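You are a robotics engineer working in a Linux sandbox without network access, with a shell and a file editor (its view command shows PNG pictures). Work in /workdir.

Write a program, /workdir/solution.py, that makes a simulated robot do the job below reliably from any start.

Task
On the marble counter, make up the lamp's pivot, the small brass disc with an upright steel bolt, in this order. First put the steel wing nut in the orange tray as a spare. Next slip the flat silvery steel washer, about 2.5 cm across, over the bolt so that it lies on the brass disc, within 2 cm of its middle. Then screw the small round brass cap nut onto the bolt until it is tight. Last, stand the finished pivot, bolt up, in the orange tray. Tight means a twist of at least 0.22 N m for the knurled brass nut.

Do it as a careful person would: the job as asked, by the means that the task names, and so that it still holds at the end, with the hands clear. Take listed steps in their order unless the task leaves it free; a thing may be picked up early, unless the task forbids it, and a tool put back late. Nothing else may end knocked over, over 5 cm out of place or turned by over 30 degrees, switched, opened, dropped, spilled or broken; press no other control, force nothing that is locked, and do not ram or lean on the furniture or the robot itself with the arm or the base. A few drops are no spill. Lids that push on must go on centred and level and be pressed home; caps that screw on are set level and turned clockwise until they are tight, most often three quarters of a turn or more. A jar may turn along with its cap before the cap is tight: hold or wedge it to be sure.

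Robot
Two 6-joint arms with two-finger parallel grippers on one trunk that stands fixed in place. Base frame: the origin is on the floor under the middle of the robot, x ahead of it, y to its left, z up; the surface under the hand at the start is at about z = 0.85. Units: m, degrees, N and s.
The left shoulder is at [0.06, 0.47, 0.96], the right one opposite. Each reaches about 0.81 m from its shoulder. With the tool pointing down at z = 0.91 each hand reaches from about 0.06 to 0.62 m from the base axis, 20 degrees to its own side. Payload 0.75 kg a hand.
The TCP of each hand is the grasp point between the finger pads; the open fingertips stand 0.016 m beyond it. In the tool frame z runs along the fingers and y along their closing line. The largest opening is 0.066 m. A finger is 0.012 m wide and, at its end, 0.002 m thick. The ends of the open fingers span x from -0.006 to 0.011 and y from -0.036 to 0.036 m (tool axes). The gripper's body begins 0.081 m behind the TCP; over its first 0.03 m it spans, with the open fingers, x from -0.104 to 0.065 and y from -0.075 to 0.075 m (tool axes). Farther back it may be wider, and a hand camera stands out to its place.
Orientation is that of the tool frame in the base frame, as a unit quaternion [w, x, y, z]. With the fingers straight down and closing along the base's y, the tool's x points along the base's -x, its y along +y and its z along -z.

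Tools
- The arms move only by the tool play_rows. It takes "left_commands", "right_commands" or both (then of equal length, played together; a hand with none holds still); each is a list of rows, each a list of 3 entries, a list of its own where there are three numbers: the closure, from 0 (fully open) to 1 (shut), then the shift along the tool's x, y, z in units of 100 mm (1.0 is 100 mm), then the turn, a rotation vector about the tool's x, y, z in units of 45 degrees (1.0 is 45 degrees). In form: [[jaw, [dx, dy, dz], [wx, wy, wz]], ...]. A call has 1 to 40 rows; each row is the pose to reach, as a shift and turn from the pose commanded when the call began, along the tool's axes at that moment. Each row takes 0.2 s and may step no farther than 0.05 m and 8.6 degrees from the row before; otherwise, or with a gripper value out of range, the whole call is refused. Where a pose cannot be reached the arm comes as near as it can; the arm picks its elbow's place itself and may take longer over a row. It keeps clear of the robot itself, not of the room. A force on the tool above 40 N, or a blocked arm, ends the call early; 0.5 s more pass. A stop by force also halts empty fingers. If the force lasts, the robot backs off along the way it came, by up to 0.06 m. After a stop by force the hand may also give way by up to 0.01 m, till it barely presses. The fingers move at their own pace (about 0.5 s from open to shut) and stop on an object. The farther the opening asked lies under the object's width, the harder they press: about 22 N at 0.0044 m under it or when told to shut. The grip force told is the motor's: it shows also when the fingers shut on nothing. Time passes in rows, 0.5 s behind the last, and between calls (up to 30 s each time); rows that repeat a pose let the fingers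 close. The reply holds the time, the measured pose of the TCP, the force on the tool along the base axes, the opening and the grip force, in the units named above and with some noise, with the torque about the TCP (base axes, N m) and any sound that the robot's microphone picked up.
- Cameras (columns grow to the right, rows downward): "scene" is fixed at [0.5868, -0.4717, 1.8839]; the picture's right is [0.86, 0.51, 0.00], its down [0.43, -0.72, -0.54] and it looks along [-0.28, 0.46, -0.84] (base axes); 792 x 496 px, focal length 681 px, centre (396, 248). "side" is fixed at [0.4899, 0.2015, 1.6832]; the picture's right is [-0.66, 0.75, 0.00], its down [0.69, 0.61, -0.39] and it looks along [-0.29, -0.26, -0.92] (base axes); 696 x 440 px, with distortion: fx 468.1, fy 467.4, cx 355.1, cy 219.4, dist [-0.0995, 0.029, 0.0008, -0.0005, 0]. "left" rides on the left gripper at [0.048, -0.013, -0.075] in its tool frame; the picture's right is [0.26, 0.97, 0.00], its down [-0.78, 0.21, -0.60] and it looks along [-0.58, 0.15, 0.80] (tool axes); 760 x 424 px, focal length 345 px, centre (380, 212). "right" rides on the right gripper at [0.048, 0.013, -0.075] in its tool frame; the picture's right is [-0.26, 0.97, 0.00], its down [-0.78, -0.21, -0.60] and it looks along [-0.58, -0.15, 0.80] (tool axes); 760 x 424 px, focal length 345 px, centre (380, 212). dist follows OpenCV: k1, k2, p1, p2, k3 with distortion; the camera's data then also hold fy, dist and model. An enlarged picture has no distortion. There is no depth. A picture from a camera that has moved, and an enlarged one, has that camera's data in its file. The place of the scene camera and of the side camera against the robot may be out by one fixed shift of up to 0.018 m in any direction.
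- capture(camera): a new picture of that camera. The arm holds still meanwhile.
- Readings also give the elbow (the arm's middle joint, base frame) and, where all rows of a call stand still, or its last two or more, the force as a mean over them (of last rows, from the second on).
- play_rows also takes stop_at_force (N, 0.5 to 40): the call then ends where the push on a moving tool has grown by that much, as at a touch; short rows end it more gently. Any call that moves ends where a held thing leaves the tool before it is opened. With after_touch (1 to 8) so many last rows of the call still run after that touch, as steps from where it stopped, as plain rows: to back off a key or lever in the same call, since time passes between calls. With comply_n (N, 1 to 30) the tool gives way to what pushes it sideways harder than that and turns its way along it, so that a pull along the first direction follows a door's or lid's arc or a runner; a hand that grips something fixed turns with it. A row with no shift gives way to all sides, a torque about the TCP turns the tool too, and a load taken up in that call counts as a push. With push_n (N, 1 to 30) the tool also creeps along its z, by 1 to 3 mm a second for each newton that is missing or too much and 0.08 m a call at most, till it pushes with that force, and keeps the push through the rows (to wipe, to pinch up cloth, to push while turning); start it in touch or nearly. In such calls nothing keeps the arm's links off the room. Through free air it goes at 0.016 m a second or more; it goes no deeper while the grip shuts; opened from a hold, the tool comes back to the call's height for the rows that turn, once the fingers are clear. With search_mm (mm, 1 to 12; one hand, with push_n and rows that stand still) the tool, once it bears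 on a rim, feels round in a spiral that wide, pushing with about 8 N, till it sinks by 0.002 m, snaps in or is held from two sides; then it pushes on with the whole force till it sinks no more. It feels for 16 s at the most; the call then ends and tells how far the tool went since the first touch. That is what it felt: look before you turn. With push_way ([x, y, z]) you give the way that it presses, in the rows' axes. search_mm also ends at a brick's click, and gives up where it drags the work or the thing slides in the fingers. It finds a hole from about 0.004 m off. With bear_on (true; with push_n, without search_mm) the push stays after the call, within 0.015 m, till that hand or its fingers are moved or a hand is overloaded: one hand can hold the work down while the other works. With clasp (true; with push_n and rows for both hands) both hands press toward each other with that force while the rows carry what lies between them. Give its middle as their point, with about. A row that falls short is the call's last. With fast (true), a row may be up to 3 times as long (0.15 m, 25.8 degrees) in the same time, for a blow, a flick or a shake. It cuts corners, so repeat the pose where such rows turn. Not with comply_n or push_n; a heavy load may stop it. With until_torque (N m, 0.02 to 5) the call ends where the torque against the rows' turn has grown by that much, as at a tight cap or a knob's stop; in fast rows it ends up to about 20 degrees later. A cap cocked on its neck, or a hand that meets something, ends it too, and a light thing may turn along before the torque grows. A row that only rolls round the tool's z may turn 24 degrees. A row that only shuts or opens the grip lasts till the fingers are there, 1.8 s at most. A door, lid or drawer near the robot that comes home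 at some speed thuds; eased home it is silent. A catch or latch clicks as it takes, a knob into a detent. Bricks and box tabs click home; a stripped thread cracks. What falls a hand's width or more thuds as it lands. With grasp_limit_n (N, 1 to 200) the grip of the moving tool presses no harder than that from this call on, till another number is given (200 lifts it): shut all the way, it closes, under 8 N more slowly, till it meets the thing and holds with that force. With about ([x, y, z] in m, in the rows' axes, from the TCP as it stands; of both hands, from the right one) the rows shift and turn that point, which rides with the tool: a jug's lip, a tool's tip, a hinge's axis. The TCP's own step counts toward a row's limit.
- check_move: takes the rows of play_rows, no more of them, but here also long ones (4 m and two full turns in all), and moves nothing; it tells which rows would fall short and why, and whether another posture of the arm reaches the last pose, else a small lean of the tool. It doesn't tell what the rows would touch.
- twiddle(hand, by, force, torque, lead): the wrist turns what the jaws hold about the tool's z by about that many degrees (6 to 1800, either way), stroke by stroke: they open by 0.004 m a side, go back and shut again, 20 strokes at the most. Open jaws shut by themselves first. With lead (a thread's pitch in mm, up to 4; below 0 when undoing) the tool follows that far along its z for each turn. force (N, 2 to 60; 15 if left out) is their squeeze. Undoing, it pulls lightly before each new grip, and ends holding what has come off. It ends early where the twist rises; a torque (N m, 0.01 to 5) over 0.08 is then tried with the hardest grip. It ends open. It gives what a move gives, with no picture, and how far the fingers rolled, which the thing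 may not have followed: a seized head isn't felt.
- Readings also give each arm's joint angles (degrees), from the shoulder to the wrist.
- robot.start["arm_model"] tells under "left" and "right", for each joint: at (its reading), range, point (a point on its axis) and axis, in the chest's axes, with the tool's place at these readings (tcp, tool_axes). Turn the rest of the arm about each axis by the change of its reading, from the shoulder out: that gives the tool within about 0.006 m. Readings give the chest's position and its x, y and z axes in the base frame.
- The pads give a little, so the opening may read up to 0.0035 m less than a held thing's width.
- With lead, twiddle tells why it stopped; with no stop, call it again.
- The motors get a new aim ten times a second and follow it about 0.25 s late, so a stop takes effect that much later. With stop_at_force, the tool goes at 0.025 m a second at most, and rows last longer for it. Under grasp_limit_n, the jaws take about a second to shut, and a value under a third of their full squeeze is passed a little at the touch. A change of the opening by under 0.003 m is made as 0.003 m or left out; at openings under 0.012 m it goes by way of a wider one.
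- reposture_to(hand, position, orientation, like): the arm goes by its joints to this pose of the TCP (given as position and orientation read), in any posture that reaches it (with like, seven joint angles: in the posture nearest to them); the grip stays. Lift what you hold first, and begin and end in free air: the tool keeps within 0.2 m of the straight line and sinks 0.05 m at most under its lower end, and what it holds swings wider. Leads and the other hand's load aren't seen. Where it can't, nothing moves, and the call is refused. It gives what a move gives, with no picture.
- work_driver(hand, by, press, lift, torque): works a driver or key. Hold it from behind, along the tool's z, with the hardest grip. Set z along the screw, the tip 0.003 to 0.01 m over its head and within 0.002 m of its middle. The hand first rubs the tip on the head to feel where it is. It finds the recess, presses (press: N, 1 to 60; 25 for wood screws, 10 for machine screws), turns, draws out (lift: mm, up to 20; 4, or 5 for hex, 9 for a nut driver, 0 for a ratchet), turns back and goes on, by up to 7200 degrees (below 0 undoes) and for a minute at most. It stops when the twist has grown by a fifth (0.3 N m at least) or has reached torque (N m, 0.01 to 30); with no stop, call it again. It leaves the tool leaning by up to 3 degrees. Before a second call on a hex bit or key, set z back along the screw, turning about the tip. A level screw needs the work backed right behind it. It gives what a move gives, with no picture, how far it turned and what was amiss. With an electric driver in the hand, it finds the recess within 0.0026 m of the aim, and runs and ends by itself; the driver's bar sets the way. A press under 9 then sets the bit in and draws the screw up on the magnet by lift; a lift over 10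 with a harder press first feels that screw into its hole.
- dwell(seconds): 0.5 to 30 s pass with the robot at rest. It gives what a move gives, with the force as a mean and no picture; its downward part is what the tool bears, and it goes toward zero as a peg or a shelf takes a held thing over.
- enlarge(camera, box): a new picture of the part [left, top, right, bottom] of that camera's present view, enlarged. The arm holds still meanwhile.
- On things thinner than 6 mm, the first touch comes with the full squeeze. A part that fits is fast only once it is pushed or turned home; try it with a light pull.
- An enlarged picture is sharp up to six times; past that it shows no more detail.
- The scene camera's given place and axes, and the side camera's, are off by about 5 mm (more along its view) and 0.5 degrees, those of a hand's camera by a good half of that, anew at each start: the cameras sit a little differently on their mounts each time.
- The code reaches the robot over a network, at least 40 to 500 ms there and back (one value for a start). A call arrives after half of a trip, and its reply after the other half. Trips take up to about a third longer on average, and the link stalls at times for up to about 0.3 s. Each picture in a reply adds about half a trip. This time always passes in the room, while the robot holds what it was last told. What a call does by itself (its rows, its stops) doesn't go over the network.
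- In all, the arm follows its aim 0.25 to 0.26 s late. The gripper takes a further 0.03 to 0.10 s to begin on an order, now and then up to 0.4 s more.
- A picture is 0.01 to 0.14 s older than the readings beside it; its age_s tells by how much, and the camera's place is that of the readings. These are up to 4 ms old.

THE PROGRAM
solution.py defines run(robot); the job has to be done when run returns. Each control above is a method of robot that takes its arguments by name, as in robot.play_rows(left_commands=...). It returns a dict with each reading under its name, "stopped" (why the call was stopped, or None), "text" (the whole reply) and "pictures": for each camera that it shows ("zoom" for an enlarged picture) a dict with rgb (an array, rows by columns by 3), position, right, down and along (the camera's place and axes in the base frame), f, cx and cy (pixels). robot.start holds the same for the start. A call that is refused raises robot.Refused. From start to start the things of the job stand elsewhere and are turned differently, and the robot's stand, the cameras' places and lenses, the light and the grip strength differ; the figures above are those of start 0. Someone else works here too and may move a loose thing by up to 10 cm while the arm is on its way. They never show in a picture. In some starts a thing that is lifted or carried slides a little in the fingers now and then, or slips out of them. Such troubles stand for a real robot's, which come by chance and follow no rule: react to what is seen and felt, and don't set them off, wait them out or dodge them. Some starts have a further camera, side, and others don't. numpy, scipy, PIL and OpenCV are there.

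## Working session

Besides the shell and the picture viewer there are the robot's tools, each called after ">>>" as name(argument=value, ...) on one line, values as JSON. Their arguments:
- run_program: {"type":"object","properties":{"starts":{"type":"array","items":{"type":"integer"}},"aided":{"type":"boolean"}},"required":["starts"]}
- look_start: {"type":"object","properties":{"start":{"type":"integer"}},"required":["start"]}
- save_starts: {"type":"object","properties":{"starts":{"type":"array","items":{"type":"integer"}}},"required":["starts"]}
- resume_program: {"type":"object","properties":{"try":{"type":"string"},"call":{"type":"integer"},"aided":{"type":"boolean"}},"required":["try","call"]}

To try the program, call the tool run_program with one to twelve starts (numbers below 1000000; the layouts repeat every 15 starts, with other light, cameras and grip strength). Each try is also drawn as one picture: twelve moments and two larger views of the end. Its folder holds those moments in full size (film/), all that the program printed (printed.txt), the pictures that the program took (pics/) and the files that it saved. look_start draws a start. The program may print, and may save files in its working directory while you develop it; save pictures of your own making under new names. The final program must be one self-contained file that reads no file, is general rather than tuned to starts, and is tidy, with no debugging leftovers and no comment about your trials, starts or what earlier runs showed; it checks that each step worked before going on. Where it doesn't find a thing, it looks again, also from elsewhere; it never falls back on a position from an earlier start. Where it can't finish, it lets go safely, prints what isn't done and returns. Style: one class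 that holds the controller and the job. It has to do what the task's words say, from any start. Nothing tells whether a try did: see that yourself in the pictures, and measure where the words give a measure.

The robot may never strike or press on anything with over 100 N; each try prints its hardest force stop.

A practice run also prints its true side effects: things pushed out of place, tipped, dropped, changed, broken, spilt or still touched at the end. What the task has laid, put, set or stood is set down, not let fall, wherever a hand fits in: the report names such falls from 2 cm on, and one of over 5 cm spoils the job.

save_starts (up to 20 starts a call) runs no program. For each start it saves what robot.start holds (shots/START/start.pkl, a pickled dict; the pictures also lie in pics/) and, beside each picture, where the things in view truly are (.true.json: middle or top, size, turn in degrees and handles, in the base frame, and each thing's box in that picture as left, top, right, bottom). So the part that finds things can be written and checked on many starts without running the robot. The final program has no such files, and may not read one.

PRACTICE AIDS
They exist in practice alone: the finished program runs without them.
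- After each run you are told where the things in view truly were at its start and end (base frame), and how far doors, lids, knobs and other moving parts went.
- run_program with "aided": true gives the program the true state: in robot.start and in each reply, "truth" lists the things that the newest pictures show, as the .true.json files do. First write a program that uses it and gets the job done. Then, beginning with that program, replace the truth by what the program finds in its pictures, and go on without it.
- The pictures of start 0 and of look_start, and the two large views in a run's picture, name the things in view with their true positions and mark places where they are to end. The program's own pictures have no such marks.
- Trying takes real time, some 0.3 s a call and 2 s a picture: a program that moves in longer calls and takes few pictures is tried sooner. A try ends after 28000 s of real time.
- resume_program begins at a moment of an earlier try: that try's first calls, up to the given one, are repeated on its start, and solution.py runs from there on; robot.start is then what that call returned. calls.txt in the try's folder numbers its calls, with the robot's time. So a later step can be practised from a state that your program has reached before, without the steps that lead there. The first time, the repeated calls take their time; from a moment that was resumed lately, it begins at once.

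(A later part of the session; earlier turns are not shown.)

```bash
cd /workdir && cat src/40_look.py src/50_handle.py
```

```text
    # ------------------------------------------------------------ looking

    def hand_view(self, hand, picture):
        read = camera_pose(picture) @ np.linalg.inv(self.read_mount[hand])
        return dict(view_of(picture, self.corrected(hand, read) @ self.mount[hand]), hand=hand, read=read)

    def learn_error(self, view):
        """Take the gap between a located view and its readings as that hand's present error."""
        hand, read = view["hand"], view["read"]
        true = view["T"] @ np.linalg.inv(self.mount[hand])
        self.error[hand] = pose(true[:3, :3] @ read[:3, :3].T, true[:3, 3] - read[:3, 3])

    def capture(self, hand):
        self.call("dwell", seconds=0.5)
        return self.call("capture", camera=hand)["pictures"][hand]

    def enlarge(self, hand, middle, zoom):
        rows, columns = self.first_pictures[hand]["rgb"].shape[:2]
        half = np.array([columns, rows]) / 2 / zoom
        middle = np.clip(middle, half, [columns, rows] - half)
        box = [int(round(value)) for value in np.r_[middle - half, middle + half]]
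        return self.call("enlarge", camera=hand, box=box)["pictures"]["zoom"]

    def tiles(self, hand):
        """Two enlarged pictures that cover the middle of a hand's view."""
        wide = self.first_pictures[hand]
        return [self.enlarge(hand, [wide["cx"], wide["cy"] * row], 2.0) for row in (0.5, 1.3)]

    def look(self, hand):
        """A view from a hand, which also tells where that hand truly is."""
        picture = self.capture(hand)
        self.read_mount[hand] = np.linalg.inv(self.read(hand)) @ camera_pose(picture)
        view = self.hand_view(hand, picture)
        if locate_camera(view, self.marble):
            self.learn_error(view)
        return view

    def close_up(self, view, point, span):
        """An enlarged view of what lies within span around a point of a hand's present view."""
        depth = (point - view["T"][:3, 3]) @ view["T"][:3, 2]
        zoom = view["rgb"].shape[0] * depth / (view["K"][0, 0] * span)
        if zoom < 1.3:
            return view
        return self.hand_view(view["hand"], self.enlarge(view["hand"], project(view, point), min(zoom, 6)))

    def find_mount(self, hand):
        """Measure how the camera sits against the fingertips; tell first how clearly they showed."""
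        wide = self.first_pictures[hand]
        picture = self.enlarge(hand, [wide["cx"], wide["cy"] - 0.16 * wide["f"]], 2.0)
        read_mount = np.linalg.inv(self.read(hand)) @ camera_pose(picture)
        mount, clear = mount_by_fingers(view_of(picture, read_mount), self.width(hand))
        return clear, read_mount, mount

    def survey(self):
        """Photograph the counter from both hands, map the marble and spot the things."""
        shots, mounts = [], {hand: [] for hand in HANDS}
        for hand, x, y, yaw in STATIONS:
            self.glide(hand, pose(pointing(yaw, -8), (x, y, 0.18)))
            shots.append((hand, self.capture(hand), self.tiles(hand)))
            mounts[hand].append(self.find_mount(hand))
        for hand in HANDS:
            _, self.read_mount[hand], self.mount[hand] = max(mounts[hand], key=lambda each: each[0])
        wides = tie_together([dict(self.hand_view(hand, wide), tiles=tiles) for hand, wide, tiles in shots])
        self.marble = mosaic(wides)
        views = []
        for wide in wides:
            self.learn_error(wide)
            views += [self.hand_view(wide["hand"], tile) for tile in wide["tiles"]]
        views = [view for view in views if locate_camera(view, self.marble)]
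        self.things = {}
        for name in RADIUS:
            self.things[name] = spot(name, views, functools.partial(self.likely, name))
        found = [frame for frame in self.things.values() if frame is not None]
        if len(found) < 3:
            raise RuntimeError("the counter does not show clearly")
        scale = true_scale(views, self.things)
        middle = np.mean([frame[:3, 3] for frame in found], axis=0)
        for frame in [view["T"] for view in wides + views] + found:
            frame[:3, 3] = middle + scale * (frame[:3, 3] - middle)
        self.area = cv2.convexHull(np.float32([frame[:2, 3] for frame in found]))
        self.marble = mosaic(wides + views)
        for wide in wides:
            self.learn_error(wide)

    def others(self, name):
        return [(other, frame) for other, frame in self.things.items() if other != name and frame is not None]

    def likely(self, name, place):
        """Whether a thing may be at that place: near where it was, within reach, and apart from the others."""
        near = np.linalg.norm((place - self.last_seen.get(name, place))[:2]) < 0.16
        return near and 0.2 < place[0] < 0.62 and -0.26 < place[1] < 0.34 and all(
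            np.linalg.norm((place - frame[:3, 3])[:2]) > 14 * MM for other, frame in self.others(name)
            if "tray" not in (name, other) and {name, other} != {"washer", "pivot"})

    def level(self, name, place):
        """The height of what a thing stands on at that place."""
        heights = [0.0]
        for other, frame in self.others(name):
            x, y, _ = np.abs(carry(np.linalg.inv(frame), place))
            if other == "tray" and x < 56 * MM and y < 36 * MM:
                heights.append(TRAY_FLOOR)
            if other == "pivot" and np.hypot(x, y) < RADIUS["pivot"] and name != "tray":
                heights.append(frame[2, 3] + DISC_TOP)
        return max(heights)

    def shape(self, name):
        return self.fallen.get(name, SHAPES[name])

    def lose(self, name, place):
        self.things[name], self.last_seen[name] = None, place
        self.fallen.pop(name, None)

    def inspect(self, view, name, frame, slack):
        """A thing's pose near a frame by a close-up of a hand's present view, or None if it is not there."""
        hand, fallen = view["hand"], self.fallen.get(name)
        close = self.close_up(view, carry(frame, np.vstack(self.shape(name)).mean(0)), 2 * RADIUS[name] + 0.03)
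        if self.held[hand]:
            load = carry(self.where(hand) @ self.hold, np.vstack(self.shape(self.held[hand])))
            cv2.fillConvexPoly(unhidden(close), cv2.convexHull(np.int32(project(close, load))), 0)
        first = refit(name, [close], frame, slack, fallen)
        frame, quality, seen = max(first, refit(name, [close], first[0], slack, fallen), key=lambda each: each[1])
        partly_hidden = fallen or frame[2, 3] >= DISC_TOP
        return frame if quality > GOOD_FIT[name] - (0.18 if partly_hidden else 0.1) or not seen else None

    def seek(self, views, name):
        """Spot a lost thing in a hand's present view and its parts. One view cannot tell the cap nut's way up."""
        frame = spot(name, views, functools.partial(self.likely, name)) if name != "cap nut" else None
        if frame is not None:
            frame[2, 3] = self.level(name, frame[:3, 3])
            self.things[name] = self.inspect(views[0], name, frame, 5 * MM)

    def seek_fallen(self, views, name):
        """Spot a lost thing that may lie any way up; return its tilt if it has fallen over."""
        frame = spot_fallen(name, views, functools.partial(self.likely, name))
        if frame is None:
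            return 0.0
        tilt, height = arccos(frame[2, 2]), GRIPS[name].height * MM * UP
        foot, yaw = carry(frame, height) - height, heading(frame[:, 0 if name == "wing nut" else 2])
        if tilt < (30 if name == "cap nut" else 7):
            self.things[name] = upright(*frame[:2, 3], self.level(name, foot), yaw)
            return 0.0
        self.things[name] = upright(*foot, yaw)
        self.fallen[name] = [carry(np.linalg.inv(self.things[name]) @ frame, solid) for solid in ALL_ROUND[name]]
        return tilt

    def search(self, name):
        """Look for a lost thing from one place after another; return its tilt if it has fallen over."""
        stations = sorted(STATIONS, key=lambda station: abs(station[2] - self.last_seen.get(name, MEETING)[1]))
        for ahead, height in ((0, 0.18), (0.08, 0.14), (-0.05, 0.14)):
            views, tilt = [], 0.0
            for hand, x, y, yaw in stations:
                self.make_way(hand)
                self.opening[hand] = OPENING
                self.travel(hand, pose(pointing(yaw, -8), (x + ahead, y, height)))
                wide = self.look(hand)
                views += [self.hand_view(hand, tile) for tile in self.tiles(hand)]
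                self.seek([wide] + views[-2:], name)
                if self.things[name] is None and name in TILTS and len(views) in (6, 10):
                    tilt = self.seek_fallen(views, name)
                if self.things[name] is not None:
                    return tilt
        self.last_seen.pop(name, None)
        raise RuntimeError(f"the {name} is nowhere to be seen")

    def sight(self, view, name, slack=4 * MM):
        """Correct a thing's pose by a hand's present view, and make sure that it is still there."""
        expected = self.things[name]
        self.things[name] = self.inspect(view, name, expected, slack)
        if self.things[name] is None:
            self.lose(name, expected[:3, 3])
            self.seek([view], name)
            raise RuntimeError(f"the {name} is not where it was expected")

    def part_with(self, hand):
        """Note that the carried thing should now stand right under the hand."""
        name, self.held[hand] = self.held[hand], None
        frame = self.where(hand) @ self.hold
        self.things[name] = upright(*frame[:2, 3], self.level(name, frame[:3, 3]), heading(frame[:, 0]))

    def feel_hold(self, hand):
        """Make sure that the fingers have not shut on nothing."""
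        name = self.held[hand]
        if name and self.width(hand) < 5 * MM:
            self.part_with(hand)
            raise RuntimeError(f"the {name} has slipped from the fingers")

    def sight_hold(self, view):
        """Measure how the carried thing lies in the fingers."""
        hand = view["hand"]
        self.feel_hold(hand)
        name, tool = self.held[hand], self.where(hand)
        pinch = upright(z=GRIPS[name].height * MM)
        top = SHAPES["bolt end"][0] if "cap nut" in self.things else SHAPES["cap nut"][0] + THREAD_END * UP
        solids = [solid - pinch[:3, 3] for solid in self.fallen.get(name, SHAPES[name] + [top] * (name == "pivot"))]
        close = self.close_up(view, carry(tool @ self.hold @ pinch, np.vstack(solids).mean(0)), 2 * RADIUS[name] + 0.03)
        spread = np.array([4 * MM, 0, 6 * MM * (name != "washer"), 0, 15 * (name != "cap nut")])
        fits = [fit([close], solids, tool @ self.hold @ pinch, spread * part, tool[:3, :3]) for part in (0.3, 1)]
        frame = max(fits, key=lambda each: each[1])[0]
        frame, quality, _ = fit([close], solids, frame, spread / 5 + [0, 0.7 * MM, 0, 0, 0], tool[:3, :3])
        if quality < GOOD_FIT[name] / 2:
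            raise RuntimeError(f"the {name} does not sit well in the fingers")
        self.hold = np.linalg.inv(tool) @ frame @ np.linalg.inv(pinch)

    # ------------------------------------------------------------ choosing a way

    def strain(self, hand, tool):
        """How near to its limits a pose takes an arm: zero when easy, infinite when out of reach."""
        angles = self.angles(hand, tool)
        margins = np.array([angles["lift"] - 12, angles["bend"] - 26, angles["flex"] - 15, 115 - angles["flex"],
                            80 - angles["swivel"], 170 - abs(angles["roll"])])
        if margins.min() < 0:
            return np.inf
        return (np.maximum(1 - margins / 20, 0) ** 2).sum() + (angles["roll"] / 150) ** 2

    def gaps(self, name, points):
        """The distances from some points to each of the things other than the named one."""
        return np.array([room(points, BULKS[other], frame) for other, frame in self.others(name)] + [1.0])

    def effort(self, hand, name, tool, span):
        """The strain of a tool pose, plus a price for bringing the open hand near to other things."""
        strain = self.strain(hand, tool) if -41 < arccos(tool[2, 0]) - 90 < 46 else np.inf
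        if strain == np.inf:
            return strain
        gaps = self.gaps(name, carry(tool, hand_points(hand, span)))
        return strain + 3 * (np.maximum(1 - gaps / (15 * MM), 0) ** 3).sum() if gaps.min() > 0 else np.inf

    def easiest(self, hand, name, frames, hold, span):
        """The least effort with which a hand holds a thing at one of the poses or their like; and that pose."""
        yaws = range(0, 360, 360 if name in self.fallen else 180 if name == "wing nut" else 15)
        options = [frame @ upright(yaw=yaw) for frame in frames for yaw in yaws]
        efforts = [self.effort(hand, name, option @ np.linalg.inv(hold), span) for option in options]
        return min(zip(efforts, options), key=lambda each: each[0], default=(np.inf, None))

    def plan(self, name, start, goals, to_screw=False):
        """The best hand, hold and opening for taking a thing from a start to one of the goals, or None."""
        leans = sorted((lean for lean in range(-30, 41, 10) if abs(lean) <= GRIPS[name].lean), key=abs)
        yaws = range(0, 360 if name in self.fallen else 180, 30 if name == "wing nut" else 180)
        best, least = None, np.inf
        for yaw, lean, hand in [(0, 0, "left")] if to_screw else itertools.product(yaws, leans, HANDS):
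            hold = grip_on(name, lean) @ upright(yaw=yaw)
            span = round(GRIPS[name].opening + 21 * np.sin(np.radians(yaw)) ** 2) * MM
            price = (lean / 25) ** 2 + 4 * (yaw % 180 > 0)
            for frames in ([start], goals):
                price += self.easiest(hand, name, frames, hold, span)[0] if price < least else np.inf
            if price < least:
                best, least = (hand, hold, span), price
        return best

    def free_spots(self, name, near):
        """Poses on the bare counter among the things: first those near to a place and far from what is lost."""
        def distance(place):
            return np.linalg.norm(place - near) + 3 * sum(
                max(0.0, 0.15 - np.linalg.norm(place - last)) for other, last in self.last_seen.items()
                if self.things.get(other, 0) is None)

        places = [place for place in grid_places(np.mgrid[0:MAP_SIZE[0]:30, 0:MAP_SIZE[1]:30].reshape(2, -1).T, MAP_CORNER)
                  if cv2.pointPolygonTest(self.area, place[:2], True) > -0.01 and not self.level(name, place)
                  and self.gaps(name, [place]).min() > RADIUS[name] + 0.015]
        return [upright(*place, yaw) for place in sorted(places, key=distance)[:12]
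                for yaw in ((0, 120, 240) if name == "wing nut" else (0,))]

    def aloft(self, hand, tool, rise=0.0):
        """A pose drawn back along the fingers by a rise, and leaned outward as far as the arm needs to reach it."""
        tips = carry(tool, TIP)
        across = unit(np.cross(tips - self.arms[hand][0], UP))
        leaned = [turn(lean * across) @ tool[:3, :3] for lean in range(0, 40, 2)]
        options = [tips_at(tips + rise * axes[:, 2] / min(axes[2, 2], -0.5), axes) for axes in leaned]
        return next((option for option in options if self.strain(hand, option) < np.inf), options[0])

    def headroom(self, hand, tool):
        """How much higher a hand has to pass: well over everything when empty, just clear of it when loaded."""
        name = self.held[hand]
        if not name:
            return max(0.0, CLEAR_HEIGHT - carry(tool, TIP)[2])
        load = carry(self.hold, np.vstack(self.shape(name)))
        points = carry(tool, np.vstack([hand_points(hand, GRIPS[name].width * MM), load]))
        unseen = max([box[5] * MM for other, frame in self.things.items() if frame is None for box in BULKS[other]] + [0])
        rise = max(0.0, unseen + 0.016 - points[:, 2].min())
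        while self.gaps(name, points + rise * UP).min() < 0.014:
            rise += 0.004
        return rise

    # ------------------------------------------------------------ handling

    def travel(self, hand, goal):
        """Rise and go across to a pose, or to a safe height over it."""
        start = self.where(hand)
        roll = self.angles(hand, goal)["roll"] - self.angles(hand, start)["roll"]
        route = [start] + path(start, goal, 0.0125, roll)
        leg, stride = (4, 0.015) if self.held[hand] else (12, 0.03)
        heights = maximum_filter1d([tool[2, 3] + self.headroom(hand, tool) for tool in route], 9)
        for k in [*range(0, len(route) - 1, leg), -1]:
            stop = self.aloft(hand, shifted(route[k], (heights[k] - route[k][2, 3]) * UP))
            if k or self.miss(hand, stop)[0][2] > 5 * MM:
                self.glide(hand, stop, stride if k else 0.012)
            lack = self.miss(hand, stop)[0][2]
            if lack > 6 * MM:
                self.nudge(hand, lack * UP)
            self.feel_hold(hand)

    def overlook(self, hand, tool):
        """Take the empty hand to where it looks down along its fingers at a tool pose; return the view."""
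        self.travel(hand, self.aloft(hand, tool, CLEAR_HEIGHT - carry(tool, TIP)[2]))
        return self.look(hand)

    def park(self, hand):
        rest = tips_at(REST[hand], pointing(0))
        if np.linalg.norm(self.miss(hand, rest)[0]) > 0.05:
            self.travel(hand, rest)

    def make_way(self, hand):
        self.park("left" if hand == "right" else "right")

    def reach_round(self, hand, name, hold, heights):
        """Lower the open fingers round a thing, with a look from each of the heights; return the height left."""
        grip = np.linalg.inv(hold)
        for height in heights:
            self.settle(hand, self.aloft(hand, self.things[name] @ grip, height), 1.5 * MM, 3 * MM)
            self.sight(self.look(hand), name)
        deeper = 3 * MM * (name == "washer")
        return self.alight(hand, shifted(self.things[name] @ grip, -deeper * UP), 6 * MM + deeper, 0.6 * MM) - deeper

    def pick(self, name, hand, hold, span):
        self.make_way(hand)
        self.things[name] = self.easiest(hand, name, [self.things[name]], hold, span)[1]
        self.opening[hand] = self.span = span
        self.sight(self.overlook(hand, self.things[name] @ np.linalg.inv(hold)), name)
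        if self.reach_round(hand, name, hold, (0.035, 0.012)) > 5 * MM:
            raise RuntimeError(f"the fingers met something over the {name}")
        self.set_opening(hand, 0.0)
        if self.width(hand) < 8 * MM:
            raise RuntimeError(f"the fingers missed the {name}")
        self.held[hand], self.hold = name, hold

    def fetch(self, name, goals, to_screw=False):
        """Pick a thing up so that it can go to one of the goals, if need be by way of a free spot; return the hand."""
        start = self.things[name]
        way = self.plan(name, start, goals(start), to_screw)
        if way is None:
            stop = next((frame for frame in self.free_spots(name, MEETING if to_screw else MEETING * [1, 0, 0])
                         if self.plan(name, start, [frame]) and self.plan(name, frame, goals(frame), to_screw)), None)
            if stop is None:
                self.lose(name, start[:3, 3])
                raise RuntimeError(f"the {name} is out of reach")
            self.put(self.fetch(name, lambda _: [stop]), [stop])
            return self.fetch(name, goals, to_screw)
        self.pick(name, *way)
        return way[0]

    def hover(self, hand, goals, base=None):
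        """Carry the held thing to over the easiest of the goals, given in a base thing's frame; return that goal."""
        origin = self.things.get(base, np.eye(4))
        effort, goal = self.easiest(hand, self.held[hand], [origin @ goal for goal in goals], self.hold, self.span)
        if effort == np.inf:
            raise RuntimeError(f"the place for the {self.held[hand]} is out of reach")
        self.travel(hand, goal @ np.linalg.inv(self.hold))
        return np.linalg.inv(origin) @ goal

    def land(self, hand, goal, base=None):
        """Line the held thing up over the base's top and lower it to the goal; return the height left."""
        top = {"tray": TRAY_RIM, "pivot": BOLT_TOP, None: 0.0}[base] - goal[2, 3]
        for last in (False, True):
            view = self.look(hand)
            self.sight_hold(view)
            if base:
                self.sight(view, base)
            tool = self.things.get(base, np.eye(4)) @ goal @ np.linalg.inv(self.hold)
            if not last:
                self.settle(hand, shifted(tool, (top + 8 * MM) * UP), 1.2 * MM)
        entry = max(top - 4 * MM, 0.0)
        left = self.alight(hand, shifted(tool, entry * UP), top + 6 * MM - entry, 0.4 * MM if base else MM)
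        return self.lower(hand, tool) if entry > MM else left

    def release(self, hand):
        """Open the fingers, lift them clear and return a view of where they were."""
        name = self.held[hand]
        if name:
            self.part_with(hand)
        self.set_opening(hand, max(self.opening[hand], self.span))
        return self.overlook(hand, self.where(hand))

    def put(self, hand, goals, base=None):
        """Set the held thing down at one of the goals, and see that it stands there."""
        name = self.held[hand]
        goal = self.hover(hand, goals, base)
        if self.land(hand, goal, base) > 6 * MM:
            raise RuntimeError(f"the {name} caught on something on its way down")
        self.feel_hold(hand)
        view = self.release(hand)
        for each in filter(None, (base, name)):
            self.sight(view, each)

    def stand_up(self, name, tilt):
        """Set a fallen thing down on a free spot, as near to upright as the hand can lean."""
        points = np.vstack(self.fallen[name])
        spots = self.free_spots(name, MEETING * [1, 0.4, 0])[:4]
        for swing in np.linspace(min(tilt, 80), 0, 9):
            axes = turn([0, -swing, 0])
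            leaning = pose(axes, -np.r_[(axes @ points.mean(0))[:2], (points @ axes[2]).min()])
            goals = [frame @ upright(yaw=yaw) @ leaning for frame in spots for yaw in range(0, 360, 30)]
            way = self.plan(name, self.things[name], goals)
            if way:
                self.pick(name, *way)
                goal = self.hover(way[0], goals)
                self.land(way[0], goal)
                self.release(way[0])
                self.lose(name, carry(goal, points.mean(0)))
                return
        self.lose(name, self.things[name][:3, 3])
        raise RuntimeError(f"the fallen {name} is out of reach")

    def find(self, name):
        """Find a thing if it is lost from sight, and stand it up if it has fallen; the wing nut may lie."""
        if name in self.fallen and name != "wing nut":
            self.lose(name, self.things[name][:3, 3])
        for _ in range(4):
            tilt = self.search(name) if self.things[name] is None else 0.0
            if not tilt or name == "wing nut":
                return
            self.stand_up(name, tilt)
        raise RuntimeError(f"the {name} does not stay upright")

    def let_go(self, hand):
        """Set the held thing down by touch alone, right under the hand."""
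        tool = self.where(hand)
        self.lower(hand, shifted(tool, -carry(tool, TIP)[2] * UP))
        self.release(hand)

    def clear_hands(self):
        """Set down whatever is carried, and lift both hands clear."""
        for hand in HANDS:
            name = self.held[hand]
            try:
                if name:
                    self.put(hand, self.free_spots(name, self.things[name][:3, 3])[:6])
                elif self.opening[hand] == 0 or self.headroom(hand, self.where(hand)) > 0.02:
                    self.release(hand)
            finally:
                if self.held[hand]:
                    self.let_go(hand)
```

```bash
cd /workdir && cat src/60_job.py src/90_debug.py; cat mk.sh fallen.py dv.py exp_drop.py
```

```text
    # ------------------------------------------------------------ the steps

    def offset(self, name, base):
        """Where a thing stands in another's frame."""
        return carry(np.linalg.inv(self.things[base]), self.things[name][:3, 3])

    def pivot_goal(self):
        """Where the pivot is to stand in the tray's frame: at the end that the wing nut leaves free."""
        return upright(-17 * MM * np.sign(self.offset("wing nut", "tray")[0]), 0, TRAY_FLOOR)

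    def placed(self, name, base):
        """Whether a thing lies round the bolt, or on the tray's floor with room left for the pivot."""
        offset = np.abs(self.offset(name, base)[:2])
        if name == "wing nut":
            points = carry(self.things[name], np.vstack(self.shape(name)))
            gap = np.linalg.norm((points - (self.things[base] @ self.pivot_goal())[:3, 3])[:, :2], axis=1).min()
            return all(offset < TRAY_INSIDE) and gap > RADIUS["pivot"] - MM
        return all(offset < (TRAY_INSIDE - 30 * MM if name == "pivot" else 4 * MM))

    def move(self, name, goals, base):
        """Take a thing to one of the goals, which are given in a base thing's frame, or see that it is there."""
        self.find(base)
        self.find(name)
        if self.placed(name, base):
            place = self.things[name][:3, 3]
            hand = "left" if place[1] > 0 else "right"
            self.make_way(hand)
            view = self.overlook(hand, tips_at(place - [0.03, 0, 0], pointing(0)))
            self.sight(view, base)
            self.sight(view, name)
        else:
            self.put(self.fetch(name, lambda _: [self.things[base] @ goal for goal in goals]), goals, base)
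        if not self.placed(name, base):
            raise RuntimeError(f"the {name} has missed its place")

    def stow_wing_nut(self):
        """Put the wing nut at one end of the tray, which leaves the other for the pivot."""
        self.move("wing nut", [upright(end * MM, 0, TRAY_FLOOR, yaw)
                               for end in (-34, 34) for yaw in range(45, 136, 15)], "tray")

    def ready_pivot(self):
        """Have the pivot stand where the left hand can work on it from straight above."""
        self.find("pivot")
        if not self.plan("cap nut", *self.screwing_place(self.things["pivot"]), to_screw=True):
            spots = [frame for frame in self.free_spots("pivot", MEETING)
                     if self.plan("cap nut", *self.screwing_place(frame), to_screw=True)][:3]
            if not spots:
                raise RuntimeError("there is no room to work on the pivot")
            self.put(self.fetch("pivot", lambda _: spots), spots)

    @staticmethod
    def screwing_place(pivot):
        return pivot @ upright(z=BOLT_TOP + 0.03), [pivot @ upright(z=BOLT_TOP)]

    def lay_washer(self):
        self.ready_pivot()
        self.move("washer", [upright(z=DISC_TOP + 3 * MM)], "pivot")
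        del self.things["washer"]

    def wrist_roll(self):
        return self.angles("left", self.where("left"))["roll"]

    def wind_back(self):
        """Roll the left wrist back to its stop; return by how much."""
        angle = -WRIST_STOP - self.wrist_roll()
        self.roll("left", angle)
        return angle

    def stroke(self, force):
        """Turn the gripped nut as far as the wrist goes, pressing the pivot down so that it stays."""
        self.press("left", force)
        self.roll("left", 2 * WRIST_STOP, PITCH, 8.0)
        self.press("left", -force)

    def pivot_follows(self):
        """Lift the nut a little; tell whether the pivot comes along."""
        seated, pivot = self.where("left"), self.things["pivot"]
        self.settle("left", shifted(seated, 10 * MM * UP), 2 * MM)
        view = self.close_up(self.look("left"), pivot[:3, 3], 0.11)
        lifted = self.where("left") @ np.linalg.inv(seated) @ pivot
        stays, follows = (refit("pivot", [view], frame, 12 * MM)[1] for frame in (pivot, lifted))
        return follows > max(stays, GOOD_FIT["pivot"] - 0.15)

    def start_nut(self):
        """Set the cap nut on the bolt and turn it until it has taken the thread."""
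        entry = upright(z=BOLT_TOP - 4 * MM)
        self.fetch("cap nut", lambda _: [self.things["pivot"] @ entry], to_screw=True)
        for _ in range(3):
            goal = self.hover("left", [entry], "pivot")
            self.look("left")
            self.land("left", goal @ upright(yaw=-self.wind_back()), "pivot")
            self.stroke(6)
            seated = self.where("left")
            if self.pivot_follows():
                self.lower("left", seated)
                self.held["left"] = None
                self.set_opening("left", GRIPS["cap nut"].opening * MM)
                del self.things["cap nut"]
                return
        raise RuntimeError("the cap nut does not take the thread")

    def nut_height(self, view):
        """How high the cap nut's foot stands on the bolt; if it is not there, look for it."""
        frame = self.things["pivot"] @ upright(z=(BOLT_TOP + THREAD_END) / 2)
        frame, quality, _ = fit([self.close_up(view, frame[:3, 3], 0.06)], SHAPES["cap nut"], frame, [0, 0, 8 * MM])
        if quality < GOOD_FIT["cap nut"] / 2:
            self.lose("cap nut", self.last_seen.get("cap nut", frame[:3, 3]))
            self.find("cap nut")
            raise RuntimeError("the cap nut is not on the bolt")
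        self.things.pop("cap nut", None)
        return frame[2, 3]

    def run_nut_down(self):
        """Turn the nut, stroke by stroke, until it has stayed at the end of the thread for two strokes."""
        self.opening["left"] = GRIPS["cap nut"].opening * MM
        if self.headroom("left", self.where("left")) < 0.02:
            self.make_way("left")
            self.travel("left", tips_at(self.things["pivot"][:3, 3], pointing(0)))
        force, heights = 9, [BOLT_TOP]
        for _ in range(18):
            self.roll("left", -self.wrist_roll())
            view = self.look("left")
            self.sight(view, "pivot", 6 * MM)
            heights.append(self.nut_height(view))
            if sum(height < THREAD_END + 1.8 * MM for height in heights) > 2:
                return
            if heights[-1] > max(heights[-2] - 0.5 * MM, THREAD_END + 1.8 * MM):
                force = min(force + 2, 15)
            self.things["pivot"] = upright(*self.things["pivot"][:3, 3], heading(-self.where("left")[:, 0]))
            grip = upright(z=heights[-1] - 2 * MM) @ np.linalg.inv(grip_on("cap nut"))
            shift, spin = self.miss("left", self.things["pivot"] @ grip)
            if np.linalg.norm(shift[:2]) > 2 * MM or not -3.5 * MM < shift[2] < 6 * MM or np.linalg.norm(spin) > 2:
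                self.reach_round("left", "pivot", np.linalg.inv(grip), (0.012,))
            self.wind_back()
            self.set_opening("left", 0.0)
            if self.width("left") < 20 * MM:
                raise RuntimeError("the fingers missed the cap nut")
            self.stroke(force)
            self.set_opening("left", GRIPS["cap nut"].opening * MM)
        raise RuntimeError("the cap nut does not run down")

    def offer(self, disc, shift, across):
        """Have the left hand bring the pivot to a shift from a pose, which is given in the right tool's frame."""
        self.settle("left", shifted(self.where("right") @ disc, shift) @ np.linalg.inv(self.hold), across, 1.5 * MM)
        self.feel_hold("left")

    def twist(self, axis):
        """Turn the nut until the twist between the hands is ample or has passed its peak; return its highest."""
        twists = [0.0]
        while sum(twist > TIGHT / 2 for twist in twists) < 9 and self.wrist_roll() < WRIST_STOP - 5:
            self.roll("left", 5.0, pace=3.0)
            twists.append((np.array(self.state["left_wrist_torque"]) - self.state["right_wrist_torque"]) @ axis / 2)
            if max(twists) > np.clip(twists[-1] + 0.02, 1.3 * TIGHT, 1.7 * TIGHT):
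                break
        return max(twists)

    def tighten(self):
        """Hold the disc by its rim in the right hand, and turn the nut with the left; return the twist reached."""
        self.fetch("pivot", lambda start: [start], to_screw=True)
        away = heading(MEETING - self.arms["right"][0])
        jaws = pointing(away, 47)
        axis, forward = -jaws[:, 0], jaws[:, 2]
        axes = pointing(away - 75, -43, away) @ self.hold[:3, :3]
        ready = pose(axes, MEETING + 0.03 * axis)
        self.travel("left", ready @ np.linalg.inv(self.hold))
        self.sight_hold(self.look("left"))
        self.settle("left", ready @ np.linalg.inv(self.hold), 1.5 * MM)
        self.opening["right"] = OPENING
        self.travel("right", tips_at(MEETING - 0.07 * forward, jaws))
        between = TIP + [2 * MM, 0, -0.03]
        disc = pose(jaws.T @ axes, between)
        try:
            for ahead in (-0.04, 0.0, 0.03):
                self.look("right")
                self.settle("right", tips_at(MEETING + ahead * forward, jaws), 2.5 * MM, 3 * MM)
            self.relax("right")
            for above in (0.018, 0.009):
                self.sight_hold(self.look("left"))
                believed = self.where("left") @ self.hold
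                seen, quality, _ = fit([self.look("right")], SHAPES["pivot"], believed, [5 * MM] * 3)
                if quality < GOOD_FIT["pivot"] - 0.1:
                    raise RuntimeError("the disc does not show between the fingers")
                disc[:3, 3] = between + (believed - seen)[:3, 3] @ jaws
                self.offer(disc, above * axis, 0.4 * MM)
            self.offer(disc, 0 * axis, MM)
            self.offer(disc, 0.012 * forward, MM)
            self.relax("left")
            self.set_opening("right", 0.0)
            if self.width("right") < 58 * MM:
                raise RuntimeError("the fingers missed the disc's rim")
            return self.twist(axis)
        finally:
            self.set_opening("right", OPENING)
            self.relax("right")
            for above in (0.0, 0.015, 0.03):
                if ((self.where("left") @ self.hold - self.where("right") @ disc)[:3, 3]) @ axis < above + 6 * MM:
                    self.offer(disc, above * axis, 2 * MM)
            self.settle("right", tips_at(MEETING - 0.07 * forward, jaws), 0.01, 0.01)
            self.park("right")

    def screw_nut(self):
        self.ready_pivot()
        if self.things.get("cap nut") is not None:
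            self.start_nut()
        self.run_nut_down()
        twist = self.tighten()
        print(f"Twist on the cap nut: {twist:.2f} N m.")
        if twist < 1.1 * TIGHT:
            raise RuntimeError("the cap nut is not tight yet")

    def stow_pivot(self):
        self.stow_wing_nut()
        self.move("pivot", [self.pivot_goal()], "tray")

    def withdraw(self):
        for hand in HANDS:
            self.park(hand)

    def attempt(self, step):
        """Do a step, starting afresh when it goes wrong; tell whether it worked."""
        for _ in range(10):
            try:
                self.clear_hands()
                step()
                return True
            except (RuntimeError, self.robot.Refused) as trouble:
                print(f"Trouble: {trouble}.")
        return False

    def work(self):
        steps = [(self.survey, "find the things"),
                 (self.stow_wing_nut, "put the wing nut in the tray"),
                 (self.lay_washer, "slip the washer over the bolt"),
                 (self.screw_nut, "screw the cap nut tight"),
                 (self.stow_pivot, "stand the pivot in the tray"),
                 (self.stow_pivot, "see that both stand in the tray")]
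        while steps and self.attempt(steps[0][0]):
            print(f"Done: {steps.pop(0)[1]}.")
        self.attempt(self.withdraw)
        for _, task in steps:
            print(f"Not done: {task}.")


def run(robot):
    PivotJob(robot).work()


import pickle, time as _time, traceback, io, os, builtins
np.set_printoptions(precision=2, suppress=True, linewidth=220)
_LOG, _OUT, _FITS, _STATES, _DEPTH = [], [], [], {}, [0]
_T0 = _time.time()
_NAMES = {'tray': 'orange sponge dish', 'pivot': 'brass pivot disc', 'cap nut': 'knurled brass nut', 'washer': 'washer', 'wing nut': 'wing nut'}
def say(*a): _OUT.append('%d %s' % (len(_LOG) - 1, ' ' * _DEPTH[0]) + ' '.join(str(x) for x in a))
def print(*a): builtins.print(*a); say('##', *a)
def mm(v): return '(' + ' '.join('%.1f' % (x * 1000) for x in v) + ')'
def r1(v, d=1): return '(' + ' '.join('%.*f' % (d, x) for x in v) + ')'
def _strip(o): return dict(o, pictures={c: {k: v for k, v in p.items() if k != 'rgb'} for c, p in o['pictures'].items()})
_call = PivotJob.call
def _logged(self, tool, **k):
    if not _LOG: _LOG.append(('start', {}, _strip(self.robot.start)))
    o = _call(self, tool, **k); _LOG.append((tool, k, _strip(o)))
    for p in o['pictures'].values(): p['n'] = len(_LOG) - 1
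    extra = [l for l in o['text'].split('\n') if not l.startswith(('clock', 'left_', 'right_', 'chest', 'left joints', 'right joints', 'taken', 'stops so far')) and 'times; it has' not in l]
    if extra: say('!!', tool, ' | '.join(extra)[:400])
    return o
PivotJob.call = _logged
_view_of = view_of
def view_of(p, f): return dict(_view_of(p, f), n=p.get('n'))
_fit = fit
def fit(views, solids, frame, spread, plane=np.eye(3)):
    r = _fit(views, solids, frame, spread, plane)
    _FITS.append(dict(at=len(_LOG) - 1, views=[(v['n'], v['K'], v['T'].copy()) for v in views], solids=solids, frame=frame.copy(), spread=spread, plane=plane, result=(r[0].copy(),) + r[1:])); return r
_locate = locate_camera
def locate_camera(v, m):
    ok = _locate(v, m)
    if not ok: say('!! not located', v['n'])
    return ok
def truth(job, name):
    for t in job.state.get('truth', []):
        if t['name'] == _NAMES.get(name) and 'centre' in t: return '%s@%s t%d y%d' % (name[:3], r1((np.array(t['centre']) - [0, 0, .85]) * 1000, 0), t['tilt'], t['yaw'])
    return ''
def st(j, h):
    s = j.state; T = j.where(h)
    return '%s tips%s z%s r%.0f lag%s F%s w%.1f' % (h[0].upper(), mm(carry(T, TIP)), r1(np.degrees(np.arcsin(T[:2, 2]))), -s[h + '_joint angles'][6], r1((j.aim[h] - j.read(h))[:3, 3] * 1000, 0), r1(s[h + '_wrist_force'], 0), s[h + '_width'] * 1000)
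def q(): return 'q%.2f/%.2f' % _FITS[-1]['result'][1:]
def _wrap(name, tell, before=None):
    f = getattr(PivotJob, name, None)
    if f is None: return
    def g(j, *a, **k):
        n = len(_LOG)
        if before:
            say('>', name, before(j, *a), 't%.0f' % (_time.time() - _T0)); _DEPTH[0] += 1
            _STATES[max(n - 1, 0)] = pickle.dumps({k: v for k, v in j.__dict__.items() if k not in ('robot', 'state', 'marble', 'first_pictures')})
        r = 'RAISED'
        try:
            r = f(j, *a, **k); return r
        finally:
            if before: _DEPTH[0] -= 1
            try:
                if tell: say(name, 'x%d' % (len(_LOG) - n), tell(j, r, *a))
            except Exception as e: say(name, 'RAISED' if isinstance(r, str) else repr(e), q())
    setattr(PivotJob, name, g)
for _n in ('survey', 'stow_wing_nut', 'lay_washer', 'screw_nut', 'start_nut', 'run_nut_down', 'tighten', 'stow_pivot', 'withdraw', 'clear_hands', 'put', 'pick', 'let_go', 'search', 'stand_up'):
    _wrap(_n, None, lambda j, *a: ' '.join(str(x) for x in a if isinstance(x, (str, int))))
_wrap('survey', lambda j, r: ' '.join('%s%s' % (n, mm(f[:2, 3]) if f is not None else None) for n, f in j.things.items()))
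_wrap('travel', lambda j, r, h, g: st(j, h) + ' ' + truth(j, j.held[h]))
_wrap('settle', lambda j, r, h, g, *a: 'miss' + mm(j.miss(h, g)[0]) + ' ' + st(j, h))
_wrap('lower', lambda j, r, h, g, *a: 'miss' + mm(j.miss(h, g)[0]) + ' ' + st(j, h) + ' ' + truth(j, j.held[h]))
_wrap('press', lambda j, r, h, f: '%g ' % f + st(j, h))
_wrap('set_opening', lambda j, r, h, o: st(j, h) + ' grip%.0f' % j.state[h + '_grip_force'])
_wrap('stroke', lambda j, r, *a: truth(j, 'cap nut') + ' ' + truth(j, 'pivot'))
_wrap('sight', lambda j, r, v, n, *a: '%s %s at%s moved%s %s' % (n, q(), mm(j.things[n][:2, 3]), mm((_FITS[-1]['result'][0] - _FITS[-1]['frame'])[:2, 3]), truth(j, n)) + (' ' + truth(j, 'cap nut') if n == 'pivot' and 'cap nut' not in j.things else ''))
_wrap('sight_hold', lambda j, r, v: '%s hold%s up%s %s' % (q(), mm(j.hold[:3, 3]), r1(np.degrees(np.arcsin(j.hold[:2, 2]))), truth(j, j.held[v['hand']])))
_wrap('pivot_follows', lambda j, r: '%s stays %.2f follows %.2f %s' % (r, _FITS[-2]['result'][1], _FITS[-1]['result'][1], truth(j, 'pivot')))
_wrap('twist', lambda j, r, a: r1([(np.array(o['left_wrist_torque']) - o['right_wrist_torque']) @ a / 2 for _, _, o in _LOG[-14:] if o.get('right_grip_force', 0) > 5], 2) + st(j, 'left'))
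_wrap('seek_fallen', lambda j, r, v, n: '%s tilt %.0f %s %s' % (n, r, j.things[n] is not None and mm(j.things[n][:3, 3]), truth(j, n)))
_wrap('seek', lambda j, r, v, n: '%s %s %s %s' % (n, q(), j.things[n] is not None and mm(j.things[n][:3, 3]), truth(j, n)))
_wrap('nut_height', lambda j, r, v: '%s %.1f' % (q(), r * 1000))
def resume(robot, folder, n):
    j = PivotJob.__new__(PivotJob); d = pickle.load(open('/workdir/runs/%s/debug.pkl' % folder, 'rb'))
    j.__dict__.update(pickle.loads(d['states'][n]), robot=robot, state=robot.start, first_pictures=d['first'], marble=tuple(m.astype(np.float32) for m in d['marble'])); return j
def run(robot):
    j = None
    try:
        if 'experiment' in globals():
            j = prepare(robot); experiment(j)
        else:
            j = PivotJob(robot); j.work()
    except Exception: print(traceback.format_exc())
    say('real time %.0f' % (_time.time() - _T0), 'clock', j and j.state['clock'])
    open('out.txt', 'w').write('\n'.join(_OUT) + '\n')
    pickle.dump(_LOG, open('log.pkl', 'wb'))
    pickle.dump(dict(fits=_FITS, states=_STATES, first=j.first_pictures, marble=j.marble and [m.astype(np.float16) for m in j.marble]), open('debug.pkl', 'wb'))
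cat src/10_geometry.py src/20_things.py src/25_chain.py src/30_arm.py src/40_look.py src/50_handle.py src/60_job.py > core.py
if [ "$1" = final ]; then cp core.py solution.py; else cat core.py src/90_debug.py $1 > solution.py; fi
python3 -m py_compile solution.py
from dv import *
import time,core
from multiprocessing import Pool
def one(a):
    s,n=a; D=drop('022_start%d'%s); V=[v for st in D['V'] for v in st[1:]]; t=D['T'].get(n)
    if not t or t['tilt']<8 and n!='cap nut': return
    P={m:np.array(u['centre'])-[0,0,.85] for m,u in D['T'].items()}; p=P[n]; t0=time.time()
    F=spot_fallen(n,V,lambda q: np.linalg.norm((q-D['last'][n])[:2])<.2 and .2<q[0]<.62 and -.26<q[1]<.34 and all(np.linalg.norm((q-P[m])[:2])>.014 for m in P if m not in(n,'tray')))
    if F is None: print(s,n,'none'); return
    h={'pivot':.03,'cap nut':.0095,'wing nut':.0098}[n]
    print(s,n,'t%d'%t['tilt'],'%.0fs'%(time.time()-t0),'q%.2f t%.0f d%.0f'%(fit(V,ALL_ROUND[n],F,[.1*MM])[1],arccos(F[2,2]),np.linalg.norm(carry(F,[0,0,h])-p)*1000))
    v=max(V,key=lambda v:edge_scores(v,ALL_ROUND[n],F,F[None],MM)[1]); return overlay(v,ALL_ROUND[n],F,200),'%d %s t%d'%(s,n,t['tilt'])
if __name__=='__main__':
    R=[r for r in Pool(2).map(one,[(s,n) for s in (1,4,6,8,9,11,12,14) for n in ('pivot','cap nut','wing nut')],1) if r]
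    mont([r[0] for r in R],'v/a.jpg',7,200,[r[1] for r in R])
from fv import *
NAMES = {'tray': 'orange sponge dish', 'pivot': 'brass pivot disc', 'cap nut': 'knurled brass nut', 'washer': 'washer', 'wing nut': 'wing nut'}
def drop(run):
    D=pickle.load(open(f'runs/{run}/drop.pkl','rb')); F=load(run)[0]
    D['V']=[[dict(v,rgb=cv2.imread(F[v['n']])[:,:,::-1].copy()) for v in st] for st in D['V']]
    D['T']={n:t for n in NAMES for t in D['truth'] if t['name']==NAMES[n] and 'centre' in t}
    return D
if __name__=='__main__':
    ims=[];labs=[]
    for s in (1,6,8,9,11,12,14):
        D=drop('022_start%d'%s)
        for n,t in D['T'].items():
            if t['tilt']<8 and not(n=='cap nut' and s==12) or n=='washer': continue
            p=np.array(t['centre'])-[0,0,.85]; c=[]
            for st in D['V']:
                for v in st:
                    u=project(v,p); r=(.05 if n=='pivot' else .028)/pixel_size(v,p)
                    if r*.5<u[0]<760-r*.5 and r*.5<u[1]<424-r*.5 and unhidden(v)[int(u[1]),int(u[0])]: c.append((r,u,v))
            if not c: print(s,n,'unseen'); continue
            r,u,v=max(c,key=lambda e:e[0]); k=110/r
            ims.append(cv2.warpAffine(v['rgb'][:,:,::-1],np.array([[k,0,110-k*u[0]],[0,k,110-k*u[1]]]),(220,220),flags=cv2.INTER_CUBIC)); labs.append('%d %s t%d x%d'%(s,n,t['tilt'],len(c)))
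    mont(ims,'v/a.jpg',6,220,labs)
def prepare(robot): return PivotJob(robot)
def experiment(j):
    j.survey(); rng=np.random.default_rng()
    def drop(name, goal, lean):
        hand=j.fetch(name, lambda s:[goal])
        g=j.easiest(hand,name,[goal],j.hold)[1]; tool=g@np.linalg.inv(j.hold); tips=carry(tool,TIP)
        across=unit(np.cross(tips-j.arms[hand][0],UP))
        for l in range(lean,-1,-5):
            t=tips_at(tips,turn(l*across)@tool[:3,:3])
            if j.strain(hand,t)<np.inf and t[2,2]<-0.6: break
        j.travel(hand,t); j.settle(hand,t,3*MM); a=truth(j,name)
        j.held[hand]=None; j.set_opening(hand,OPENING); j.call('dwell',seconds=2); print(name,a,'->',truth(j,name))
        j.overlook(hand,j.where(hand)); j.lose(name,tips)
    for name,goal,lean in (('wing nut',j.things['tray']@upright(rng.uniform(-.04,.04),rng.choice([-1,1])*rng.uniform(.038,.05),.036,rng.uniform(0,180)),0),
                      ('washer',j.things['pivot']@upright(yaw=rng.uniform(0,360))@upright(rng.uniform(.012,.04),0,.075),0),
                      ('cap nut',upright(.33,.17,.075),35),
                      ('pivot',upright(.38,.11,.06),50)):
        try: drop(name,goal,lean)
        except RuntimeError as e: print(name,e); j.clear_hands()
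    V=[]
    for hand,x,y,yaw in sorted(STATIONS):
        j.make_way(hand); j.opening[hand]=OPENING; j.travel(hand,pose(pointing(yaw,-8),(x,y,.18)))
        V.append([{k:v[k] for k in('K','T','n')} for v in [j.look(hand)]+[j.hand_view(hand,t) for t in j.tiles(hand)]])
    j.park('left'); j.park('right'); j.call('capture',camera='scene'); j.call('dwell',seconds=.5)
    pickle.dump(dict(V=V,truth=j.state['truth'],things=j.things,last=j.last_seen),open('drop.pkl','wb'))
```

```bash
cd /workdir && cat fg2.py fv.py ed.py sec.sh plan_test.py; ls runs | tail -30
```

```text
from dv import *
ims=[]
for s,n in ((6,'wing nut'),(9,'wing nut'),(12,'cap nut')):
    D=drop('022_start%d'%s); V=[v for st in D['V'] for v in st[1:]]; p=np.array(D['T'][n]['centre'])-[0,0,.85]
    al=lambda q: np.linalg.norm((q-D['last'][n])[:2])<.2 and .2<q[0]<.62 and -.26<q[1]<.34
    print(s,n,p*1000,[((q-p)[:2]*1000).round() for q in metal_guesses(n,V,al)])
    focused=[{"rgb": v["rgb"], "K": v["K"], "T": v["T"],"focus": (blur(metal(v, n), 5) > 0.1) * unhidden(v)} for v in V]
    middle = np.vstack(ALL_ROUND[n]).mean(0); solids, pitch = [x - middle for x in ALL_ROUND[n]], RADIUS[n] / 12; place=p*[1,1,0]
    near = [v for v in focused if sample(unhidden(v), project(v, place + np.vstack(solids)[None])).any()]; R=[]
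    for frame in resting_guesses(near, solids, TILTS[n], place, pitch):
        qs=[]
        for spread in ([2 * pitch] * 3, [pitch, pitch, 0, 12, 12, 12], [pitch] * 3):
            frame, quality, seen = fit(near, solids, frame, spread); qs.append(quality)
        R.append((quality,frame)); print('  ',np.round(qs,2),'seen %.1f t%.0f z%.0f'%(seen,arccos(frame[2,2]),frame[2,3]*1000),end=';')
    print()
    F=max(R,key=lambda e:e[0])[1]
    for v in sorted(near,key=lambda v:-edge_scores(v,solids,F,F[None],MM)[1])[:3]:
        ims.append(overlay(v,solids,F,200)); ims.append(overlay(dict(v,rgb=np.uint8(v['rgb']*(.3+.35*v['focus']+.35*metal(v,n))[...,None])),solids,F,200))
mont(ims,'v/a.jpg',6,200,['']*len(ims))
"""fv.py run:at[,at..] ...  overlays of logged fits"""
import pickle,glob,sys,functools
from core import *
from mont import mont
np.set_printoptions(precision=2,suppress=True,linewidth=200)
@functools.lru_cache(None)
def load(run):
    d='runs/'+run; L=pickle.load(open(d+'/log.pkl','rb')); D=pickle.load(open(d+'/debug.pkl','rb'))
    F=sorted(glob.glob(d+'/pics/*.png'),key=lambda f:int(f.split('/')[-1].split('_')[0])); F=[f for f in F if not f.split('/')[-1].startswith('000')]
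    I=[i for i,(n,k,o) in enumerate(L) if i and o['pictures']]
    return dict(zip(I,F[len(F)-len(I):])),D['fits']
def views(run,f): return [dict(rgb=cv2.imread(load(run)[0][n])[:,:,::-1].copy(),K=K,T=T,n=n) for n,K,T in f['views']]
def name_of(f): return next(n for n,s in SHAPES.items() if len(s)==len(f['solids']) and len(s[0])==len(f['solids'][0]) and abs(np.ptp(s[0][:,0])-np.ptp(f['solids'][0][:,0]))<.006) if len(f['solids'])<3 else 'wing nut'
def overlay(v,solids,F,size=300):
    p,_=contour(v,solids,F,40); uv=project(v,carry(F,p)); c=(uv.max(0)+uv.min(0))/2; r=(uv.max(0)-uv.min(0)).max()*0.65; k=size/2/r
    im=cv2.warpAffine(v['rgb'][:,:,::-1],np.array([[k,0,size/2-k*c[0]],[0,k,size/2-k*c[1]]]),(size,size),flags=cv2.INTER_CUBIC)
    for u in (uv-c)*k+size/2: cv2.circle(im,(int(round(u[0])),int(round(u[1]))),1,(255,0,0),-1)
    return im
if __name__=='__main__':
    ims=[];labs=[]
    for a in sys.argv[1:]:
        run,ats=a.split(':')
        for at in map(int,ats.split(',')):
            f=[f for f in load(run)[1] if f['at']==at][-1]
            ims.append(overlay(views(run,f)[0],f['solids'],f['result'][0])); labs.append('%s:%d q%.2f'%(run[4:],at,f['result'][1]))
    mont(ims,'v/a.jpg',min(5,len(ims)),300,labs)
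def sub(path, old, new):
    s=open(path).read(); assert s.count(old)==1, (path, s.count(old), old[:60]); open(path,'w').write(s.replace(old,new))
def between(path, a, b, new):
    s=open(path).read(); assert s.count(a)==1,(path,s.count(a),a); i=s.index(a); j=s.index(b,i+1) if b else len(s); open(path,'w').write(s[:i]+new+s[j:])
# sec.sh run from to
awk -v a=$2 -v b=$3 '$1>=a && $1<=b' runs/$1/out.txt | cut -c1-${4:-190}
import pickle,time,sys
from core import *
from lay import truth
N={'tray':'orange sponge dish','pivot':'brass pivot disc','cap nut':'knurled brass nut','washer':'washer','wing nut':'wing nut'}
class R: pass
def job(s):
    r=R(); r.start=pickle.load(open(f'shots/{s}/start.pkl','rb')); j=PivotJob(r); T={t['name']:t for t in truth(s)}
    j.things={n:upright(*T[t]['centre'][:2],0,T[t]['yaw']) if t in T else None for n,t in N.items()}
    j.area=cv2.convexHull(np.float32([f[:2,3] for f in j.things.values() if f is not None]))
    return j
def show(j,name,goals,screw=False):
    t=time.time(); w=j.plan(name,j.things[name],goals,screw)
    if not w: print(name,None,end=' | '); return None
    a=j.easiest(w[0],name,[j.things[name]],grip_on(name,w[1])); b=j.easiest(w[0],name,goals,grip_on(name,w[1]))
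    print(name[:4],w[0][0],w[1],'%.1f %.1f (%.1fs)'%(a[0],b[0],time.time()-t),end=' | '); return b[1]
if __name__=='__main__':
  for s in range(15):
    j=job(s); print(s,end=': ')
    if any(f is None for f in j.things.values()): print('missing'); continue
    T=j.things
    g=show(j,'wing nut',[T['tray']@upright(e*MM,0,TRAY_FLOOR,y) for e in(-32,32) for y in range(45,136,15)])
    if g is not None: T['wing nut']=g
    show(j,'washer',[T['pivot']@upright(z=.008)]); del T['washer']
    print(j.plan('cap nut',*j.screwing_place(T['pivot']),to_screw=True) is not None,end=' ')
    show(j,'cap nut',[T['pivot']@upright(z=.056)],True); del T['cap nut']
    show(j,'pivot',[T['pivot']],True)
    show(j,'pivot',[T['tray']@upright(-.016*np.sign(j.offset('wing nut','tray')[0]),0,.003)]); print(len(j.free_spots('pivot',MEETING)))
018_start13
018_start14
018_start17
018_start21
018_start25
018_start4
018_start7
018_start9
019_start13
019_start21
020_start13
020_start21
021_start30
021_start31
021_start32
021_start33
021_start35
021_start36
021_start37
021_start38
021_start40
021_start43
022_start1
022_start11
022_start12
022_start14
022_start4
022_start6
022_start8
022_start9
```

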